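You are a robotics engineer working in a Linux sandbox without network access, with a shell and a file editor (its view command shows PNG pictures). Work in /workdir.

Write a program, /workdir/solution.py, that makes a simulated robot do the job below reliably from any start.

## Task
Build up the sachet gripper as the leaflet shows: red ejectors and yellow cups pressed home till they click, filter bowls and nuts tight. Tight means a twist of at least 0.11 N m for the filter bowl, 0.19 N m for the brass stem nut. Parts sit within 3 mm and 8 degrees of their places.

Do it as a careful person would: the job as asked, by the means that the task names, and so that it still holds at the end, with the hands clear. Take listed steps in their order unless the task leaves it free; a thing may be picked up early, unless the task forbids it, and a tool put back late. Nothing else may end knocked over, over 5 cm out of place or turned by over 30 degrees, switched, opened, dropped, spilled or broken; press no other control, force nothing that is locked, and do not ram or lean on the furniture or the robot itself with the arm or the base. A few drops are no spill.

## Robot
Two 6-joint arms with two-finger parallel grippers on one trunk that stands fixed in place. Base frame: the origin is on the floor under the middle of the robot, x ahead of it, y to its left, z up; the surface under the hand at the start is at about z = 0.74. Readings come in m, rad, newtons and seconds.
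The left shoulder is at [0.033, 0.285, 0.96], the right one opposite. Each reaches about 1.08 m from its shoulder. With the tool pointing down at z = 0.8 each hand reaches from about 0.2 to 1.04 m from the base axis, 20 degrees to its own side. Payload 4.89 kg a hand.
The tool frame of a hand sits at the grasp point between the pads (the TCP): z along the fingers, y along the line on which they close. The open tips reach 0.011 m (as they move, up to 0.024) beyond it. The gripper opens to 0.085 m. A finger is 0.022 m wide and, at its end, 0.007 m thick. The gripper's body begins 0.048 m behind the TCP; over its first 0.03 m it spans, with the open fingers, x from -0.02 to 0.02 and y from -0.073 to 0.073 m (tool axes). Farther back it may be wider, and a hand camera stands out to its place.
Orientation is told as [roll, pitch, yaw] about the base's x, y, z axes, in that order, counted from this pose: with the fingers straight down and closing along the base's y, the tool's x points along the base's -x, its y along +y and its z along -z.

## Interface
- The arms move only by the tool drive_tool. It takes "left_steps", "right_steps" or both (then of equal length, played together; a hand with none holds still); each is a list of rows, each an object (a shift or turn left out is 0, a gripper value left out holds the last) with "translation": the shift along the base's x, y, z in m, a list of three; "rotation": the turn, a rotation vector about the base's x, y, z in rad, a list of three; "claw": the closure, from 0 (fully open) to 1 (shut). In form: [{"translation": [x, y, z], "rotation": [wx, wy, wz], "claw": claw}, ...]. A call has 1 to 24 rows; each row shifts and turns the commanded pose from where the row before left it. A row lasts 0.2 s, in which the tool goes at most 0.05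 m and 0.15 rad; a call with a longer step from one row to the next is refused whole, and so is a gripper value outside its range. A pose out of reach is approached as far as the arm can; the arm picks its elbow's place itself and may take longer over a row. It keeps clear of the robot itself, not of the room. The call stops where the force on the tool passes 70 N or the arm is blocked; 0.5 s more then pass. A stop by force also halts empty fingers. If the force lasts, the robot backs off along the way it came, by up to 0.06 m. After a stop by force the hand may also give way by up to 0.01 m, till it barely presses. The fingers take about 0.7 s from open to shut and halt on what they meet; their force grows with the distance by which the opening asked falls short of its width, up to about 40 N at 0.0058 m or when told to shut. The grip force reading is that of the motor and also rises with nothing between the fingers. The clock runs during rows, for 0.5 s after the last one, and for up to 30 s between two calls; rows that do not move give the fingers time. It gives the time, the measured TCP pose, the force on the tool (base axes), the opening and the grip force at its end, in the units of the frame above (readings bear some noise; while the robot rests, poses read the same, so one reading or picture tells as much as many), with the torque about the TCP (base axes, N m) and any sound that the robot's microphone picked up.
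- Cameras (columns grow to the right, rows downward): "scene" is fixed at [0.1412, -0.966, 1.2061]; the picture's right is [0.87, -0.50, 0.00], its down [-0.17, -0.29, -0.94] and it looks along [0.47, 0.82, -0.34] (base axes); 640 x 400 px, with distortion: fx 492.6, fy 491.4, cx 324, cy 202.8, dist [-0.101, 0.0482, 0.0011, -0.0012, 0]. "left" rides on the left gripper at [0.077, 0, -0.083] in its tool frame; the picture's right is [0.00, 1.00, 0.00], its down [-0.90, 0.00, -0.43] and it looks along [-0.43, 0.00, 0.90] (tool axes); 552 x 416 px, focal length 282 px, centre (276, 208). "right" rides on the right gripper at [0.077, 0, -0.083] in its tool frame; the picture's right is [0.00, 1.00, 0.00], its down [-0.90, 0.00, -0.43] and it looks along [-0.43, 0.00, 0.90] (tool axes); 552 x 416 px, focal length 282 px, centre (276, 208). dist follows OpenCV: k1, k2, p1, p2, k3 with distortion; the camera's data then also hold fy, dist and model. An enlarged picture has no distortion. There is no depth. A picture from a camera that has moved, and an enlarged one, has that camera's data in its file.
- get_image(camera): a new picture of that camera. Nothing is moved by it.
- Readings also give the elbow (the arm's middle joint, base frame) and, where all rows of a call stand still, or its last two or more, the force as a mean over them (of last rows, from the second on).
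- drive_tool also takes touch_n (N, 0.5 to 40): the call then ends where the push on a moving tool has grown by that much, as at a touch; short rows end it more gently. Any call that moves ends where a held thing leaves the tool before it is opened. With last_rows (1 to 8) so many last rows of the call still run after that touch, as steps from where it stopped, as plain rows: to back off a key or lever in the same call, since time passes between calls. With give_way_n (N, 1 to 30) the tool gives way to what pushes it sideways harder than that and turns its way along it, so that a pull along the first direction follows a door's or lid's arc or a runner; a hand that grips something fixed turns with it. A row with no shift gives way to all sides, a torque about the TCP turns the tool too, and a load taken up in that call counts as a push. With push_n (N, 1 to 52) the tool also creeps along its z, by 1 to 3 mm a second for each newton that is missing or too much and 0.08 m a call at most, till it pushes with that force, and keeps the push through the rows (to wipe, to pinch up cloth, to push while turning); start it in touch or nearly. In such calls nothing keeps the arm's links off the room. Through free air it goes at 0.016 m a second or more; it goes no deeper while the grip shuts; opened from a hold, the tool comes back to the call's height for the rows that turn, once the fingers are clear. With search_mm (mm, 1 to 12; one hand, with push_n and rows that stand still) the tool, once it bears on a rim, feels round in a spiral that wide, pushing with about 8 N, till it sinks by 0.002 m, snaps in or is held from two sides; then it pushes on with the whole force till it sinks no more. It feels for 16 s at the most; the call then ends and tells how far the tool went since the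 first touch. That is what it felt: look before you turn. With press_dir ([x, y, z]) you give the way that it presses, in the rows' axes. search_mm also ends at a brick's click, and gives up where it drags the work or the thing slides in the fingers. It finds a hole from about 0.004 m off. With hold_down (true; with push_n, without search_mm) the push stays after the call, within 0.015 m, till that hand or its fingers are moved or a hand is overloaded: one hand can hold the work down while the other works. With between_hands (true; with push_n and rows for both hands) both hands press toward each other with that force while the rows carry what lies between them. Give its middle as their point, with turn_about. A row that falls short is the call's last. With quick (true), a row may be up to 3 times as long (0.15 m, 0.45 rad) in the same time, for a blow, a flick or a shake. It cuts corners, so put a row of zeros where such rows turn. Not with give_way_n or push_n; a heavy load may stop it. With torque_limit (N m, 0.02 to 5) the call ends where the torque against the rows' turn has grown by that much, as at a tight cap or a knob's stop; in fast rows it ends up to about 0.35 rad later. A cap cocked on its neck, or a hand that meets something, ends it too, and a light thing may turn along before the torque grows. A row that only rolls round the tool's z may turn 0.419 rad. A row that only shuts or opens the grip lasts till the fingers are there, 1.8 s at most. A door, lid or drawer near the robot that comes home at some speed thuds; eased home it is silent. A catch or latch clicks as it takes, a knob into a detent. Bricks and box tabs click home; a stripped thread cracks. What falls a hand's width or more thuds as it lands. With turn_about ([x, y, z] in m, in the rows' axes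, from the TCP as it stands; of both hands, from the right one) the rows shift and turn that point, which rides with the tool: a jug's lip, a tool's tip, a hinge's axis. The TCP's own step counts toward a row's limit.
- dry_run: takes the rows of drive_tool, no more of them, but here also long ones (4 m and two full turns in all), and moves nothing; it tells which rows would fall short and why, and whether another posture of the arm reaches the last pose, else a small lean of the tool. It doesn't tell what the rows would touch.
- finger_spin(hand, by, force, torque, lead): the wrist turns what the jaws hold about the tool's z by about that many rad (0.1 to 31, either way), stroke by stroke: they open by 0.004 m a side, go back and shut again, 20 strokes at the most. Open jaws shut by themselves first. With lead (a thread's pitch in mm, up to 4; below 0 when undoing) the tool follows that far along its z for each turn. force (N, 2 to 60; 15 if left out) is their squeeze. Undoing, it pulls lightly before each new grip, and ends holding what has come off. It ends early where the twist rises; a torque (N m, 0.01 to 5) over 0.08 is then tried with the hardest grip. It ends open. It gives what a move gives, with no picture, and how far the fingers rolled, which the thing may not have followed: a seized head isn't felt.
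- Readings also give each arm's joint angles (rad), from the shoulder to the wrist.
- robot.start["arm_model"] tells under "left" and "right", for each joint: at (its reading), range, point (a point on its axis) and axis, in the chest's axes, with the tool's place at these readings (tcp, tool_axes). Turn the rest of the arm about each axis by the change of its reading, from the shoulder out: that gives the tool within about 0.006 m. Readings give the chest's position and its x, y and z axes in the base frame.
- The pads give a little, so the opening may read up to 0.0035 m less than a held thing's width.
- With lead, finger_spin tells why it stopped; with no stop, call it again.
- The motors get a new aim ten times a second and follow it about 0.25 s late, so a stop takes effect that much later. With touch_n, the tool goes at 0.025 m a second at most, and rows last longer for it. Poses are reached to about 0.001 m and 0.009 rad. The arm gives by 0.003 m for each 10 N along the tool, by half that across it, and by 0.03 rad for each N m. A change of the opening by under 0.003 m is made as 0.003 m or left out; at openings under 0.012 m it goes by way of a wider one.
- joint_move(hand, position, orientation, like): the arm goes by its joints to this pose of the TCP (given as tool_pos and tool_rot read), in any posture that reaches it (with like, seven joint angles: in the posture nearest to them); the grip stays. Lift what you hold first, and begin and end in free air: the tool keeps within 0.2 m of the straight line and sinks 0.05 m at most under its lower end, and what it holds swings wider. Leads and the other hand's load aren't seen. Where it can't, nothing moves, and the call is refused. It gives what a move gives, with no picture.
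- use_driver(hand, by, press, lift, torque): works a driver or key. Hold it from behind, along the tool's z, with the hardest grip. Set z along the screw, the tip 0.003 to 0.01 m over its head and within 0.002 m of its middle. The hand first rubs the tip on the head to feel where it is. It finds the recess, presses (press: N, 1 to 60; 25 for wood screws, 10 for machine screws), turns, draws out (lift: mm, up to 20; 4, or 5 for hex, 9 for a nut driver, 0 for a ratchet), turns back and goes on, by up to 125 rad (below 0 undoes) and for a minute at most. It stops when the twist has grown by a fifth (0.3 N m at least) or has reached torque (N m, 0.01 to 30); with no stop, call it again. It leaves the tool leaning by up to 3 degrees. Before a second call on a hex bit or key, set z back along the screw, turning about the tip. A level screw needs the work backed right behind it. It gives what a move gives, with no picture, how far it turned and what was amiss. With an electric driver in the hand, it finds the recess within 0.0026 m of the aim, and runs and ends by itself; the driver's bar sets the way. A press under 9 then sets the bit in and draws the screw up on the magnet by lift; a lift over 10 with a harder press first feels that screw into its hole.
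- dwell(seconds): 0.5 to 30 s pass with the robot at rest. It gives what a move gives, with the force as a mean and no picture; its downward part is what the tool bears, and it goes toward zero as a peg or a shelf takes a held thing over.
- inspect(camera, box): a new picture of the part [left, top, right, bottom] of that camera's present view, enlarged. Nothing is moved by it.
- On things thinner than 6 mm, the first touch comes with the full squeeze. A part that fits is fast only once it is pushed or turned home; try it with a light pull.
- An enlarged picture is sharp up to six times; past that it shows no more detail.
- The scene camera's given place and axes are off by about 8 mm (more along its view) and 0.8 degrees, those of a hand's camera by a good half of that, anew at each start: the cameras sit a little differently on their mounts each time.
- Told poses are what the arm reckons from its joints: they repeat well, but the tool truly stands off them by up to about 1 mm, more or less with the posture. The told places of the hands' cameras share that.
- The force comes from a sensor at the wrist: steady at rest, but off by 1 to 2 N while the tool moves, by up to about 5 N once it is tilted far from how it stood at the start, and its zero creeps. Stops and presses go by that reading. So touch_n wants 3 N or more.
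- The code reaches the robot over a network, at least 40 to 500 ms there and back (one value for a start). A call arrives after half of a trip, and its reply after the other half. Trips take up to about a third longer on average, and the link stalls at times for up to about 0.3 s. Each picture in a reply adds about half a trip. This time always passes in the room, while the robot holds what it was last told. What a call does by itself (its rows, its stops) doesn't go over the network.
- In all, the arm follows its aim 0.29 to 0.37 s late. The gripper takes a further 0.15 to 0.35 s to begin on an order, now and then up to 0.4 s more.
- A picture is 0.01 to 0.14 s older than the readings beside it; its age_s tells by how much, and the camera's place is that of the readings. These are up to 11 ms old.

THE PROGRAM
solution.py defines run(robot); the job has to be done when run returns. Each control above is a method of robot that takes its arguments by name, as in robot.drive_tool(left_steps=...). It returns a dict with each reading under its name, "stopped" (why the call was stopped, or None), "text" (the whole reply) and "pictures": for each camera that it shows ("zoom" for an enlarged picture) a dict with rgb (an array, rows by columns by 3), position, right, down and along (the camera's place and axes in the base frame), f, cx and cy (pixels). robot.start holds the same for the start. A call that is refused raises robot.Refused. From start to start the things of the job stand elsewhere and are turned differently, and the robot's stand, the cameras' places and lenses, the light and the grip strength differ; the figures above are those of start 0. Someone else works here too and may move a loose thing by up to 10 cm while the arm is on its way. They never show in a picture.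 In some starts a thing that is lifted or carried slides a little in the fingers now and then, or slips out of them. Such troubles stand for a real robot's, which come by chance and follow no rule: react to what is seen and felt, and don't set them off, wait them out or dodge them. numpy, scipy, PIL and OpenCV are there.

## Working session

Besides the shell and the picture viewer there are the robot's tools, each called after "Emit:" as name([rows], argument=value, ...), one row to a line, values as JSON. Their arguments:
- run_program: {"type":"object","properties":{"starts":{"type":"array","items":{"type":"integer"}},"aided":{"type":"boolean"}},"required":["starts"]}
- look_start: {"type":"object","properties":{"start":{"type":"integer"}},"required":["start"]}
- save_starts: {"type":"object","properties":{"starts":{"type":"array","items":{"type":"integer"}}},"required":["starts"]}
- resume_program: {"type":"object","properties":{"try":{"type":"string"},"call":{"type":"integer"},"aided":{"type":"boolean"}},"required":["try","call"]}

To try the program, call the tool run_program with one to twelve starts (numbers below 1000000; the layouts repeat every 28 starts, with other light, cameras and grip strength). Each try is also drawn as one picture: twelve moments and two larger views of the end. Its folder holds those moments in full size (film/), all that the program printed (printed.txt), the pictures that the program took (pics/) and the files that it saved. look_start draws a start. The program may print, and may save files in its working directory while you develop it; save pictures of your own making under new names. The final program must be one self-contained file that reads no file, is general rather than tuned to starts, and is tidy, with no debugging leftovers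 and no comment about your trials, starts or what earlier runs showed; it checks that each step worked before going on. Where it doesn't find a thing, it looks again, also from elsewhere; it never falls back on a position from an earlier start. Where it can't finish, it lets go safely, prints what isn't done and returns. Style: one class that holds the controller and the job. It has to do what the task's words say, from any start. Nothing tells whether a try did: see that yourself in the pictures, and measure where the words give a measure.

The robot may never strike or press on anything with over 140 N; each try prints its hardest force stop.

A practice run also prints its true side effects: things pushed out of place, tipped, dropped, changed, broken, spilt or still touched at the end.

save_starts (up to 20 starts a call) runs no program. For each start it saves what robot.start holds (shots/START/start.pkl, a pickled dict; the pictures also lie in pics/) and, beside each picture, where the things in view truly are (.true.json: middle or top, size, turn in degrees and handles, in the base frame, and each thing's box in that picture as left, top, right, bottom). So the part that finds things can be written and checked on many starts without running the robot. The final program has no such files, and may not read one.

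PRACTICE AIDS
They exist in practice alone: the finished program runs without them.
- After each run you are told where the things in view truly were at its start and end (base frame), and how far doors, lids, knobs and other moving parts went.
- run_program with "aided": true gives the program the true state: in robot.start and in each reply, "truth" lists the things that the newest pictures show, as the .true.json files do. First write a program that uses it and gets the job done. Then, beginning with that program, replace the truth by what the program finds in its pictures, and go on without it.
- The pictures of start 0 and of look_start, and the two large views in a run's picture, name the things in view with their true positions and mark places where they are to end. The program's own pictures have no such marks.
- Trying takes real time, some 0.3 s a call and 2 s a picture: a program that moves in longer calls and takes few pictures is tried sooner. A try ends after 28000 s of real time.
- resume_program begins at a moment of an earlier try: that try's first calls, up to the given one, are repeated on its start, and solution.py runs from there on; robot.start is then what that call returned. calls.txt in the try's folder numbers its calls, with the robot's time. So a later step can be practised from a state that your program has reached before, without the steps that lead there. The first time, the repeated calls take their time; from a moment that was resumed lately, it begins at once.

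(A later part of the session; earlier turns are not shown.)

View /tmp/end.png

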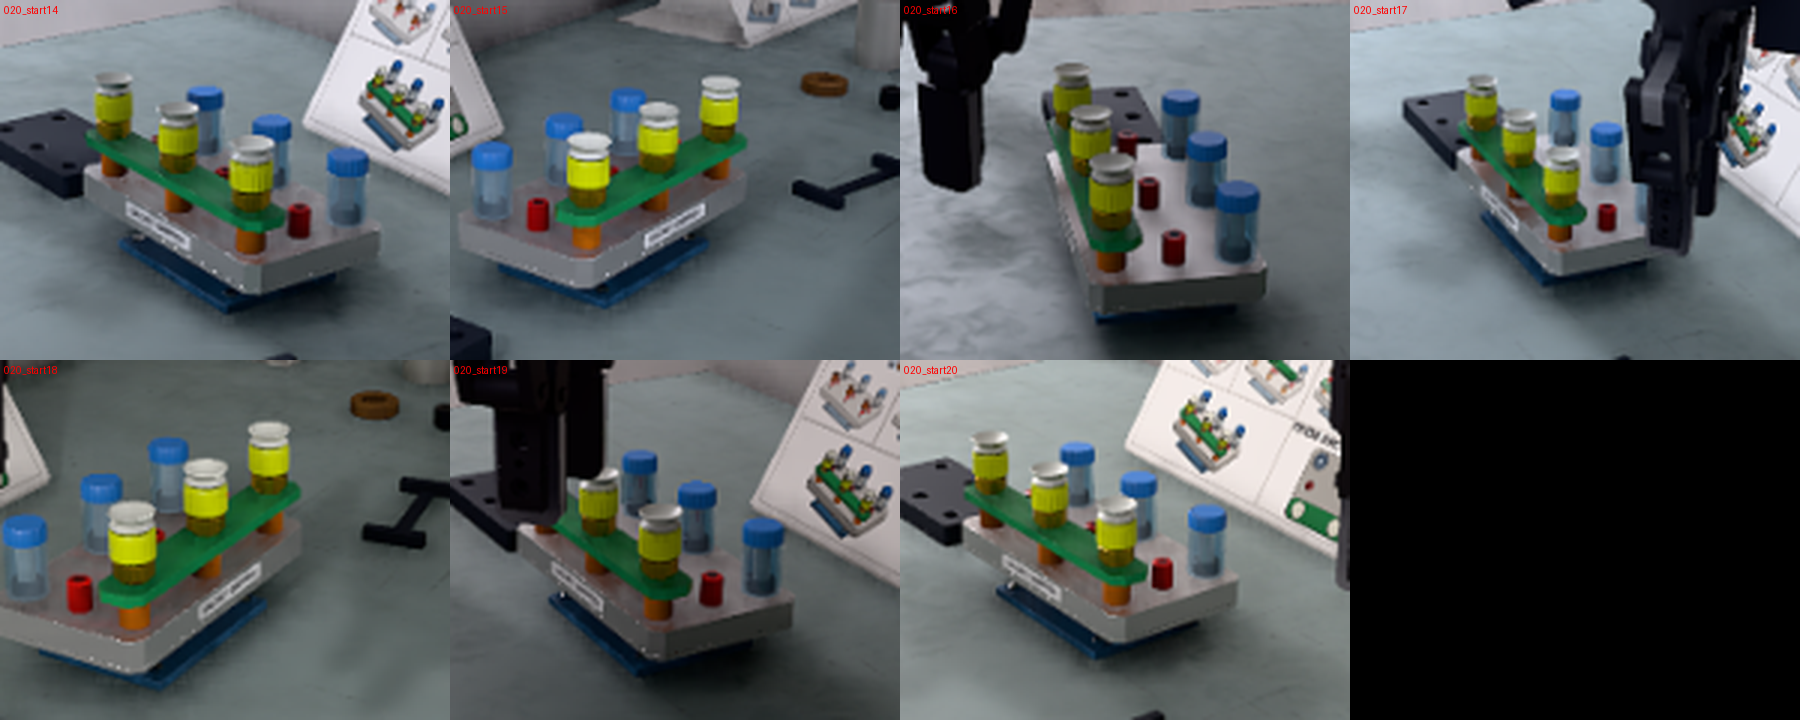

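```bash
cd /workdir; sed -n 1,560p solution.py
```

```text
"""Builds up the sachet gripper with two arms and their hand cameras.

The order is the leaflet's: ejectors, filter elements, filter bowls, spacer
sleeves, backing plate, stem nuts, cups.  A part that has fallen, or that can
only be taken with a leaning hand, is first stood on a free spot of the bench.
Lengths are in m, angles in rad.
"""
from collections import Counter, namedtuple
from contextlib import suppress
from functools import lru_cache
from itertools import permutations, product
from types import SimpleNamespace

import cv2
import numpy as np
from scipy import ndimage
from scipy.optimize import least_squares, minimize
from scipy.spatial import ConvexHull, KDTree
from scipy.spatial.transform import Rotation

BENCH = 0.74
BENCH_TINT = np.array([0.9, 1.0, 0.97], np.float32)
CELL = 0.004                            # the map of the bench
CELLS = np.stack(np.meshgrid(np.arange(0.1, 1.04, CELL), np.arange(-0.9, 0.7, CELL)), -1)
DECK = BENCH + 0.055                    # top of the manifold block
PITCH, ROW = 0.085, 0.042               # between stations, between rows
MARKS = np.array([(x, k * PITCH, z) for k in (-1, 0, 1)        # bosses and holes
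                  for x, z in ((ROW, 0.005), (0, -0.0005))])
PLATE_REST = 0.012                      # height of the rests on which the plate waits

CLEAR = DECK + 0.09                     # what travels stays above this height
HOVER = CLEAR + 0.03
OPEN, PAD = 0.085, 0.011                # widest gap, half a finger's width
REACH = (0.27, 0.86)                    # easy range from an arm's first axis
LENS = np.array([0.077, 0.0, -0.083])   # the hand camera in the tool frame, and its axes
LENS_AXES = np.array([[0, -0.9028, -0.43], [1, 0, 0], [0, -0.43, 0.9028]])
WRIST = 2.85                            # roll used to either side
LEAN = (-0.58, 0.99)                    # the tool's pitch, camera low and high: a quarter turn
PITCHES = (0.0, -0.2, 0.2, -0.4, 0.4, 0.7, *LEAN)
DOWN = np.diag([-1.0, 1.0, -1.0])
UP = np.array([0.0, 0.0, 1.0])
SIDE = {"left": 1.0, "right": -1.0}
HUES = {"red": (2, 17), "orange": (26, 10), "brass": (45, 10), "yellow": (67, 17),
        "green": (146, 17), "blue": (210, 17)}                 # middle and width, in degrees

# A thing is a stack of layers, the most telling first.  With a (half) length it is a
# slab and its radius is half its width.
# grip: the fingertips above its foot; row: where it goes on the block;
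# entry, rest, seat: its foot above the deck where it meets its counterpart, where it
# stops under a light push, and when it is home;
# lead: of its thread; torque: the twist, in N m, from which it counts as tight.
Layer = namedtuple("Layer", "colour radius low high")
Kind = namedtuple("Kind", "name radius height layers length grip row entry rest seat lead torque",
                  defaults=[0.0] * 8)
BLOCK = Kind("block", 0.06, 0.022, (), 0.11)
PEDESTAL = Kind("pedestal", 0.035, 0.033, (), 0.055)
FLANGE = Kind("flange", 0.05, 0.006, (), 0.072)
BOSS = Kind("boss", 0.01, 0.01, ())
STEM = Kind("stem", 0.005, 0.06, (Layer("white", 0.005, 0, 0.06),))
EJECTOR = Kind("ejector", 0.008, 0.036,
               (Layer("red", 0.008, 0.016, 0.036), Layer("brass", 0.0055, 0, 0.016)),
               grip=0.021, row=0, entry=0.0, rest=-0.004, seat=-0.016)
FILTER = Kind("filter element", 0.006, 0.036, (Layer("white", 0.006, 0, 0.036),),
              grip=0.018, row=1, entry=0.01, rest=0.0, seat=0.0)
BOWL = Kind("filter bowl", 0.0145, 0.05,
            (Layer("blue", 0.0145, 0.038, 0.05), Layer("clear", 0.014, 0, 0.038)),
            grip=0.033, row=1, entry=0.036, rest=0.006, seat=0.0, lead=0.002, torque=0.11)
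SLEEVE = Kind("spacer sleeve", 0.01, 0.022, (Layer("orange", 0.01, 0, 0.022),),
              grip=0.006, row=-1, entry=0.06, rest=0.0, seat=0.0)
PLATE = Kind("backing plate", 0.017, 0.008, (Layer("green", 0.017, 0, 0.008),), 0.108,
             grip=0.0, row=-1, entry=0.06, rest=0.022, seat=0.022)
NUT = Kind("stem nut", 0.013, 0.014,
           (Layer("brass", 0.013, 0.003, 0.014), Layer("brass", 0.009, 0, 0.003)),
           grip=0.0045, row=-1, entry=0.06, rest=0.039, seat=0.03, lead=0.0015, torque=0.19)
CUP = Kind("cup", 0.014, 0.03,
           (Layer("yellow", 0.014, 0, 0.018), Layer("white", 0.0125, 0.018, 0.03)),
           grip=0.004, row=-1, entry=0.06, rest=0.058, seat=0.046)
STEPS = (EJECTOR, FILTER, BOWL, SLEEVE, PLATE, NUT, CUP)


class SachetGripperJob:
    """The controller and the job."""

    class GiveUp(Exception):
        """The job cannot be finished."""

    class Dropped(Exception):
        """The load has left the fingers."""

    def __init__(self, robot):
        self.robot = robot
        self.state = dict(robot.start)
        chest = np.array(robot.start["chest position"])
        self.pivot = {hand: chest + robot.start["arm_model"][hand]["point"][0] for hand in SIDE}
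        self.mount = {hand: np.zeros(7) for hand in SIDE}   # shift, turn, focal error
        self.pitch = {hand: 0.0 for hand in SIDE}
        self.tint = {}
        self.sites = {}         # hand -> the block's x, y, yaw as that hand sees it
        self.leaflet = np.zeros((0, 2))                     # points along its foot
        self.bare = np.zeros(CELLS.shape[:2], bool)         # where the bench has been seen
        self.loose = []
        self.done = []          # (kind, station)
        self.misses = Counter()     # (hand, kind, station) -> failed tries
        self.active = None
        self.load = None

    # ---------------------------------------------------------------- geometry

    @staticmethod
    def turn(yaw, pitch=0.0):
        """The rotation that pitches about y and then yaws about z."""
        cy, sy, cp, sp = np.cos(yaw), np.sin(yaw), np.cos(pitch), np.sin(pitch)
        return np.array([[cy * cp, -sy, cy * sp], [sy * cp, cy, sy * sp], [-sp, 0, cp]])

    @staticmethod
    def wrap(angle, period=2 * np.pi):
        return (angle + period / 2) % period - period / 2

    @staticmethod
    def prism(radius, low, high, length=0.0):
        """The corners of a cylinder or, given a length, of a slab with cut corners."""
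        if length:
            rim = [(i * x, j * y) for x, y in ((length - 0.008, radius), (length, radius - 0.008))
                   for i in (1, -1) for j in (1, -1)]
        else:
            angle = np.linspace(0, 2 * np.pi, 40, endpoint=False)
            rim = radius * np.c_[np.cos(angle), np.sin(angle)]
        return np.vstack([np.c_[rim, np.full(len(rim), level)] for level in (low, high)])

    @staticmethod
    def thing(kind, foot, axes=np.eye(3), doubt=False):
        """doubt: how it lies is not known yet; tried: the grasps that failed on it."""
        return SimpleNamespace(kind=kind, foot=np.array(foot, float), axes=axes, doubt=doubt,
                               examined=False, sure=0.0, worth=0.0, tried=[])

    def body(self, thing):
        kind = thing.kind
        return self.prism(kind.radius, 0, kind.height, kind.length) @ thing.axes.T + thing.foot

    @staticmethod
    def middle(thing):
        return thing.foot + thing.axes[:, 2] * thing.kind.height / 2

    @staticmethod
    def upright(thing):
        return thing.axes[2, 2] > 0.999

    def site(self, hand):
        return self.sites.get(hand, next(iter(self.sites.values())))

    def on_block(self, site, points):
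        """Block coordinates (origin on the deck's middle) to base coordinates."""
        return np.asarray(points) @ self.turn(site[2]).T + [site[0], site[1], DECK]

    def in_block(self, site, points):
        return (np.asarray(points)[..., :2] - site[:2]) @ self.turn(site[2])[:2, :2]

    def block_distance(self, hand, points):
        outside = np.abs(self.in_block(self.site(hand), points)) - [BLOCK.radius, BLOCK.length]
        return np.linalg.norm(np.maximum(outside, 0), axis=-1)

    def mounted(self, hand, kind, place):
        site = self.site(hand)
        return self.thing(kind, self.on_block(site, place), self.turn(site[2] + np.pi / 2))

    def station(self, hand, kind, index):
        """A part as it is to end."""
        return self.mounted(hand, kind, [kind.row * ROW, index * PITCH, kind.seat])

    def fixtures(self, hand):
        """The block first, then what it stands on and all that is fitted to it."""
        places = [(BLOCK, [0, 0, -BLOCK.height])]
        places += [(kind, [0, 0, BENCH - DECK]) for kind in (PEDESTAL, FLANGE)]
        places += [(kind, [x, index * PITCH, 0])
                   for kind, x in ((STEM, -ROW), (BOSS, ROW)) for index in (-1, 0, 1)]
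        return ([self.mounted(hand, *place) for place in places]
                + [self.station(hand, *entry) for entry in self.done])

    # ------------------------------------------------------------------ motion

    def tcp(self, hand):
        return np.array(self.state[hand + "_tool_pos"], float)

    def axes(self, hand):
        return Rotation.from_euler("xyz", self.state[hand + "_tool_rot"]).as_matrix() @ DOWN

    def gap(self, hand):
        return self.state[hand + "_finger_gap"]

    def twist(self, hand):
        return self.state[hand + "_moment"][2]

    @staticmethod
    def tip(gap):
        """How far the fingertips reach beyond the TCP; they swing on an arc."""
        return np.sqrt(0.0575 ** 2 - (gap / 2 - 0.0055) ** 2) - 0.033

    def heading(self, hand, point, pitch=0.0, yaw=0.0):
        """The tool's yaw at that point with the wrist in the middle of its range."""
        dx, dy, _ = point + 0.242 * self.turn(yaw, pitch)[:, 2] - self.pivot[hand]
        return np.arctan2(dy, dx) + SIDE[hand] * np.arcsin(min(0.134 / np.hypot(dx, dy), 1))

    def yaw(self, hand):
        """The tool's yaw, counted on past half a turn as the wrist is wound."""
        joints = self.state[hand + "_joint angles"]
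        wound = SIDE[hand] * (joints[6] - joints[0])
        return wound + self.wrap(self.state[hand + "_tool_rot"][2] - wound)

    def wrist(self, hand, point, pitch=0.0, yaw=0.0):
        """Where the forearm ends at that pose; None if the arm cannot take it with ease."""
        back = self.turn(yaw, pitch)[:, 2]
        ahead, aside, _ = self.turn(self.heading(hand, point, pitch, yaw)).T
        link = np.cross(aside, back)
        wrist = point + 0.242 * back - 0.1 * link / np.linalg.norm(link)
        out, up = (wrist - self.pivot[hand]) @ ahead, wrist[2] - self.pivot[hand][2]
        free = wrist[2] > BENCH + 0.12 and (pitch == 0 or wrist[0] > 0.24)    # of bench and trunk
        return wrist if free and out > 0.13 and np.hypot(out, up) < 0.803 else None

    def within_reach(self, hand, point):
        """The nearest point for looking that is easy to reach and short of the leaflet."""
        point = np.array(point, float)
        beside = np.abs(self.leaflet[:, 1] - point[1]) < 0.08
        point[0] = min(point[0], self.leaflet[beside, 0].min(initial=9) - 0.02)
        arm = (point - self.pivot[hand]) * [1, 1, 0]
        length = np.linalg.norm(arm)
        return point + arm * (np.clip(length, *REACH) / length - 1)

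    def nearer_hand(self, point):
        return min(SIDE, key=lambda hand: np.linalg.norm(point - self.pivot[hand])
                   + 0.15 * (hand != self.active))

    def drive(self, hand, rows, **options):
        """Plays rows, watching the load; returns why they were stopped, or None."""
        for first in range(0, len(rows), 24):
            reply = self.robot.drive_tool(**{hand + "_steps": rows[first:first + 24]}, **options)
            self.state.update(reply)
            if self.load is not None and self.load.hand == hand:
                self.load.clicked |= "snap" in reply["text"]
                if self.gap(hand) < self.load.width - 0.003:
                    raise self.Dropped
            if reply["stopped"]:
                break
        return reply["stopped"]

    @staticmethod
    def claw(gap):
        return {"claw": float(np.clip(1 - gap / OPEN, 0, 1))}

    def move(self, hand, *points, yaw=None, pitch=None, gap=None, step=0.048, **options):
        """Straight lines through the points; the tool turns on the last of them."""
        at, axes = self.tcp(hand), self.axes(hand)
        begin = np.array([self.yaw(hand), self.state[hand + "_tool_rot"][1]])
        self.pitch[hand] = self.pitch[hand] if pitch is None else pitch
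        swing = np.array([begin[0] if yaw is None else yaw, self.pitch[hand]]) - begin
        rows = []
        for number, point in enumerate(points, 1):
            last = number == len(points)
            count = int(max(1, np.ceil(np.linalg.norm(point - at) / step),
                            last * np.ceil(np.linalg.norm(swing) / 0.135)))
            for k in range(1, count + 1):
                aim = self.turn(*(begin + last * swing * k / count)) @ DOWN
                rows.append({"translation": ((point - at) / count).tolist(),
                             "rotation": Rotation.from_matrix(aim @ axes.T).as_rotvec().tolist()})
                axes = aim
            rows += [] if last else [{}]
            at = np.asarray(point, float)
        if gap is not None:
            rows[-count].update(self.claw(gap))
        return self.drive(hand, rows, **options)

    def roll(self, hand, angle, step, before=(), **options):
        count = int(np.ceil(abs(angle) / step))
        return self.drive(hand, [*before] + [{"rotation": [0, 0, angle / count]}] * count,
                          **options)

    def travel(self, hand, point, yaw=None, pitch=0.0, gap=None):
        """Goes to a point over the top of everything; True if the tool got there.

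        The other arm makes way first.  A strong lean is taken up and given up on the spot.
        """
        if self.active not in (None, hand):
            self.park(self.active)
        self.active = hand
        point = np.asarray(point, float)
        yaw = self.yaw(hand) if yaw is None else yaw
        middle = self.heading(hand, point, pitch, yaw)
        yaw = np.clip(yaw, middle - WRIST, middle + WRIST)
        level = min(point[2], HOVER + 0.035)
        if self.tcp(hand)[2] < level - 0.012:
            self.move(hand, np.r_[self.tcp(hand)[:2], level])
        if abs(self.pitch[hand]) > 0.45:
            self.move(hand, self.tcp(hand), pitch=0.0)
        if abs(pitch) > 0.45:
            self.move(hand, point, yaw=yaw, pitch=0.0, gap=gap)
        for _ in range(2):
            self.move(hand, point, yaw=yaw, pitch=pitch, gap=gap)
            askew = Rotation.from_matrix(self.axes(hand).T @ self.turn(yaw, pitch) @ DOWN)
            if np.linalg.norm(self.tcp(hand) - point) < 0.006 and askew.magnitude() < 0.04:
                return True
        return False

    def park(self, hand):
        self.active = hand
        self.travel(hand, [0.4, 0.6 * SIDE[hand], 1.05], 0.8 * SIDE[hand])
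        self.active = None
    # ---------------------------------------------------------------- pictures

    def view(self, hand, picture):
        return SimpleNamespace(
            hand=hand, picture=picture, paints={}, level=None, tcp=self.tcp(hand),
            axes=self.axes(hand), gap=self.gap(hand),
            rgb=cv2.GaussianBlur(picture["rgb"].astype(np.float32), (0, 0), 0.7))

    def photograph(self, hand):
        return self.view(hand, self.robot.get_image(camera=hand)["pictures"][hand])

    def close_up(self, hand, points, least=150):
        """An enlarged picture that holds the points."""
        whole = self.view(hand, self.robot.start["pictures"][hand])
        pixels = self.project(whole, points)
        low, high = pixels.min(0), pixels.max(0)
        frame = np.array(whole.rgb.shape[1::-1])
        size = frame * np.clip(max((high - low + 30) / frame), least / frame[0], 1)
        corner = np.clip((low + high - size) / 2, 0, frame - size)
        box = [int(value) for value in (*corner, *(corner + size))]
        return self.view(hand, self.robot.inspect(camera=hand, box=box)["pictures"]["zoom"])

    def camera(self, view, mount=None):
        mount = self.mount[view.hand] if mount is None else mount
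        axes = view.axes @ LENS_AXES
        return (view.tcp + view.axes @ LENS + axes @ mount[:3],
                axes @ cv2.Rodrigues(mount[3:6])[0], view.picture["f"] * (1 + mount[6]),
                np.array([view.picture["cx"], view.picture["cy"]]) - 0.5)

    def project(self, view, points, mount=None):
        place, axes, focal, centre = self.camera(view, mount)
        seen = (np.asarray(points) - place) @ axes
        return centre + focal * seen[..., :2] / np.maximum(seen[..., 2:], 0.005)

    def on_level(self, view, pixels, height):
        place, axes, focal, centre = self.camera(view)
        flat = (np.asarray(pixels, float) - centre) / focal
        rays = np.concatenate([flat, np.ones_like(flat[..., :1])], -1) @ axes.T
        return place + rays * (height - place[2]) / np.minimum(rays[..., 2:], -0.01)

    def pixel_size(self, view, point):
        place, axes, focal, _ = self.camera(view)
        return max((point - place) @ axes[:, 2], 0.02) / focal

    def ground(self, view, height=BENCH):
        rows, columns = np.indices(view.rgb.shape[:2])
        return self.on_level(view, np.stack([columns, rows], -1), height)

    def silhouette(self, view, solids, grow=0):
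        mask = np.zeros(view.rgb.shape[:2], np.uint8)
        for solid in solids:
            pixels = np.clip(self.project(view, solid), -5000, 5000).round().astype(np.int32)
            cv2.fillConvexPoly(mask, cv2.convexHull(pixels), 1)
        return cv2.dilate(mask, np.ones((2 * grow + 1,) * 2, np.uint8)) > 0

    def fingers(self, view, grow=0):
        """Where the hand's own fingers are in the picture."""
        half = view.gap / 2
        tip = self.tip(view.gap)
        pad = [(x, y, z) for x in (-0.011, 0.011) for y, z in (
            (half, tip), (half + 0.008, tip), (half, tip - 0.04), (half + 0.02, tip - 0.04))]
        link = [(x, y, z) for x in (-0.02, 0.02) for y, z in (
            (half, tip - 0.038), (half + 0.032, tip - 0.045), (0.008, -0.07), (0.075, -0.07))]
        solids = [np.array(part) * [1, side, 1] @ view.axes.T + view.tcp
                  for part in (pad, link) for side in (1, -1)]
        return self.silhouette(view, solids, grow)

    def balance(self, views):
        """Takes each camera's colour cast from the bench, which fills most of a wide view."""
        for hand in SIDE:
            colours = []
            for view in (view for view in views if view.hand == hand):
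                spot = self.ground(view)[::4, ::4]
                bench = (np.abs(spot[..., 0] - 0.52) < 0.27) & (np.abs(spot[..., 1] + 0.1) < 0.45)
                colour = view.rgb[::4, ::4][bench & ~self.fingers(view, 4)[::4, ::4]]
                colours.append(colour / np.maximum(colour[:, 1:2], 1))
            self.tint[hand] = (np.median(np.vstack(colours), 0) / BENCH_TINT).astype(np.float32)

    def colours(self, view):
        """Adds hue, saturation, and brightness as a multiple of the bench's, to a view."""
        if view.level is None:
            rgb = view.rgb / self.tint[view.hand]
            soft = cv2.GaussianBlur(rgb, (0, 0), 2) + 1
            off = np.linalg.norm(soft / soft[..., 1:2] - BENCH_TINT, axis=-1)
            bench = (off < 0.05) & (soft[..., 1] > 35)
            view.level = np.median(soft[..., 1][bench if bench.mean() > 0.03 else off >= 0])
            share = (bench & (soft[..., 1] > 0.7 * view.level)).astype(np.float32)
            local = [cv2.blur(cv2.blur(layer, (61, 61)), (61, 61))
                     for layer in (share * soft[..., 1], share)]
            local = (local[0] + 0.02 * view.level) / (local[1] + 0.02)
            view.hue = cv2.cvtColor(rgb / 512, cv2.COLOR_RGB2HSV)[..., 0]
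            view.vivid = (rgb.max(-1) - rgb.min(-1)) / (rgb.max(-1) + 0.15 * view.level)
            view.bright = rgb.mean(-1) / (local * BENCH_TINT.mean())
            view.warm, view.cold = ((rgb[..., k] + 10) / (rgb[..., 1] + 10) for k in (0, 2))
            view.green = 2 * soft[..., 1] / (soft[..., 0] + soft[..., 2])
            view.bench = (off < 0.06) & (view.bright < 1.25) | (view.bright < 0.6)
        return view

    def whiteness(self, view):
        """White against the bench and, on the block, against the pale deck."""
        ahead = self.on_level(view, np.array(view.bright.shape[::-1]) / [2, 3], BENCH + 0.03)
        size = int(0.02 / self.pixel_size(view, ahead)) | 1
        bright = view.bright + 0.05
        bright /= np.clip(cv2.morphologyEx(cv2.blur(bright, (3, 3)), cv2.MORPH_OPEN,
                                           np.ones((size, size))) + 0.08, 0.75, 1.1)
        white = np.clip(np.log(bright) / 0.55 + 3 * (view.warm - 0.92), -0.3, 1.6)
        block = self.body(self.fixtures(view.hand)[0])
        deck = self.silhouette(view, [block[block[:, 2] > DECK - 0.001]])
        if deck[::4, ::4].any():
            grey = view.rgb.mean(-1)
            nearest = ndimage.distance_transform_edt(~deck[::4, ::4], return_distances=False,
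                                                     return_indices=True)
            around = cv2.medianBlur(grey[::4, ::4][tuple(nearest)].astype(np.uint8),
                                    min(3 * size // 4 | 1, 99))
            around = cv2.resize(around.astype(np.float32), grey.shape[::-1])
            white[self.silhouette(view, [block], 1)] = 0
            white[deck] = np.clip(np.log((grey + 5) / (around + 5)) / 0.25, -0.3, 1.6)[deck]
        return np.where(view.vivid < 0.25, white, 0)

    def paint(self, view, colour):
        """How much each pixel has that colour, from 0 to about 1."""
        if colour not in view.paints:
            self.colours(view)
            if colour == "white":
                paint = self.whiteness(view)
            elif colour == "clear":
                paint = np.clip((view.cold - 1.025) / 0.06, 0, 1) * (view.bright > 0.5)
            else:
                hue, width = HUES[colour]
                paint = (np.minimum(view.vivid / 0.7, 1.1)
                         * np.exp(-(self.wrap(view.hue - hue, 360) / width) ** 4))
            view.paints[colour] = paint.astype(np.float32)
        return view.paints[colour]

    def score(self, view, kind):
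        """How much each pixel looks like the inside of that kind's outline."""
        score = self.paint(view, kind.layers[0].colour)
        return np.maximum(score, np.clip(self.paint(view, "white"), 0, 1)) if kind is CUP else score

    def shapes(self, kind):
        """Convex outlines of a part about its foot, with -1 for holes."""
        _, radius, low, high = kind.layers[0]
        shapes = [(self.prism(radius, low, kind.height if kind is CUP else high, kind.length), 1)]
        if kind is PLATE:
            hole = self.prism(STEM.radius, high, high)
            shapes += [(hole + [k * PITCH, 0, 0], -1) for k in (-1, 0, 1)]
        if kind is FILTER:
            shapes.append((self.prism(0.0056, high, high), 1))
        return shapes

    @staticmethod
    def sample(image, pixels):
        return ndimage.map_coordinates(image, [pixels[..., 1], pixels[..., 0]], order=1,
                                       mode="constant", cval=np.nan)

    def edges(self, view, score, hidden, solid, sign, span):
        """Walks round a solid's outline and finds the nearest falling edge across it."""
        hull = cv2.convexHull(self.project(view, solid).astype(np.float32))[:, 0].astype(float)
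        sides = np.roll(hull, -1, 0) - hull
        lengths = np.linalg.norm(sides, axis=1) + 1e-9
        ends = np.cumsum(lengths)
        count = int(np.clip(ends[-1] / 4, 24, 120))
        along = (np.arange(count) + 0.5) * ends[-1] / count
        side = np.searchsorted(ends, along)
        spots = hull[side] + sides[side] * (1 - (ends[side] - along) / lengths[side])[:, None]
        normals = sides[side][:, ::-1] * [1, -1] / lengths[side][:, None]
        normals *= np.sign(((spots - hull.mean(0)) * normals).sum(1))[:, None]
        offsets = np.arange(-span - 3, span + 3.01, 0.5)
        profile = self.sample(score, spots[:, None] + offsets[:, None] * normals[:, None])
        shown = ~np.isnan(profile).any(1) & (self.sample(hidden, spots) < 0.5)
        slope = -sign * ndimage.gaussian_filter1d(np.nan_to_num(profile), 2.5, order=1) * 10
        best = np.argmax((slope * np.exp(-(offsets / (1.5 * span)) ** 2))[:, 5:-5], 1) + 5
        before, peak, after = (slope[np.arange(count), best + k] for k in (-1, 0, 1))
        fine = np.clip(0.5 * (after - before) / np.maximum(2 * peak - before - after, 1e-6), -1, 1)
        reach = (spots * normals).sum(1) + offsets[best] + 0.5 * fine
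        weight = np.where(peak > 0.12, np.sqrt(np.clip(peak / 0.6, 0, 1)), 0)
        return normals[shown], reach[shown], weight[shown]

    def sliding(self, thing):
        """The poses of a thing that is shifted over its support and, if it is long, turned."""
        return lambda p: (thing.foot + [p[0], p[1], 0],
                          self.turn(p[2]) @ thing.axes if len(p) > 2 else thing.axes)

    def fit(self, view, score, shapes, pose, slack, hidden=None, span=0.004):
        """Fits outlines to the edges of a score picture.

        pose(parameters) gives foot and axes; slack is how far each may stray from zero.
        Returns the parameters and the share of the visible outline that agrees.
        """
        hidden = np.float32(self.fingers(view) if hidden is None else hidden)
        parameters = np.zeros(len(slack) + 1)       # the last one widens the outline
        pixel = self.pixel_size(view, pose(parameters[:-1])[0])
        unit = max(0.0003 / pixel, 0.5)

        def solids(parameters):
            foot, axes = pose(parameters[:-1])
            return [points @ axes.T + foot for points, _ in shapes]

        def misses(parameters):
            return np.concatenate([
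                reach - (normals @ self.project(view, solid).T).max(1, initial=-1e9)
                - sign * parameters[-1] for solid, (normals, reach, _), (_, sign)
                in zip(solids(parameters), found, shapes)]) / unit

        def cost(parameters):
            miss = misses(parameters)
            return np.r_[weight * np.sign(miss) * np.sqrt(np.log1p(miss ** 2)),
                         parameters / np.r_[slack, unit / 2]]

        for share in (1, 0.5, 0.3):
            found = [self.edges(view, score, hidden, solid, sign, max(share * span / pixel, 2))
                     for solid, (_, sign) in zip(solids(parameters), shapes)]
            weight = np.concatenate([edge[2] for edge in found])
            if np.count_nonzero(weight) < 8:
                return np.zeros(len(slack)), 0.0
            parameters = least_squares(cost, parameters, x_scale=np.r_[slack, 5], method="lm",
                                       max_nfev=60, xtol=1e-4, ftol=1e-4).x
        return parameters[:-1], float(np.mean((np.abs(misses(parameters)) < 2.2) & (weight > 0)))
    # ------------------------------------------------- the block and the cameras

    def spot_block(self, view):
        """The block's x, y, yaw from its pattern of dark bosses and holes, or None."""
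        grey = view.rgb.mean(-1)
        size = int(0.036 / self.pixel_size(view, self.on_level(view, [276, 100], DECK))) | 1
        around = cv2.morphologyEx(grey, cv2.MORPH_CLOSE, np.ones((size, size), np.uint8))
        dark = (grey < 0.55 * around) & (around > self.colours(view).level) & (view.vivid < 0.4)
        _, _, stats, middles = cv2.connectedComponentsWithStats(dark.astype(np.uint8))
        spots = self.on_level(view, middles[1:], DECK + 0.003)
        widths = np.sqrt(stats[1:, 4] * 4 / np.pi) * [self.pixel_size(view, p) for p in spots]
        bosses = spots[(widths > 0.015) & (widths < 0.03), :2]
        holes = spots[(widths > 0.006) & (widths < 0.015), :2]
        for one, other in permutations(bosses, 2):
            line, middle = other - one, (one + other) / 2
            if abs(np.linalg.norm(line) - 2 * PITCH) > 0.012:
                continue
            yaw = np.arctan2(-line[0], line[1])
            site = np.r_[middle - ROW * np.array([np.cos(yaw), np.sin(yaw)]), yaw]
            wanted = self.on_block(site, [[0, k * PITCH, 0] for k in (-1, 0, 1)])[:, :2]
            hits = sum(np.any(np.linalg.norm(holes - p, axis=1) < 0.006) for p in wanted)
            if hits >= 2 and np.linalg.norm(bosses - middle, axis=1).min() < 0.006:
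                return site
        return None

    def landmarks(self, view, site):
        """The pixels of those bosses and holes that show clearly, by their number."""
        score = -np.clip(view.rgb.mean(-1) / np.percentile(view.rgb.mean(-1), 85), 0, 1)
        boss, hole = self.prism(BOSS.radius, -0.005, 0.005), self.prism(0.0058, 0, 0)
        found = {}
        for number, mark in enumerate(self.on_block(site, MARKS)):
            shape = [(boss if MARKS[number, 0] else hole, 1)]
            pose = self.sliding(self.thing(BOSS, mark))
            shift, quality = self.fit(view, score, shape, pose, [0.01, 0.01])
            if quality > 0.7:
                found[number] = self.project(view, pose(shift)[0])
        return found
```

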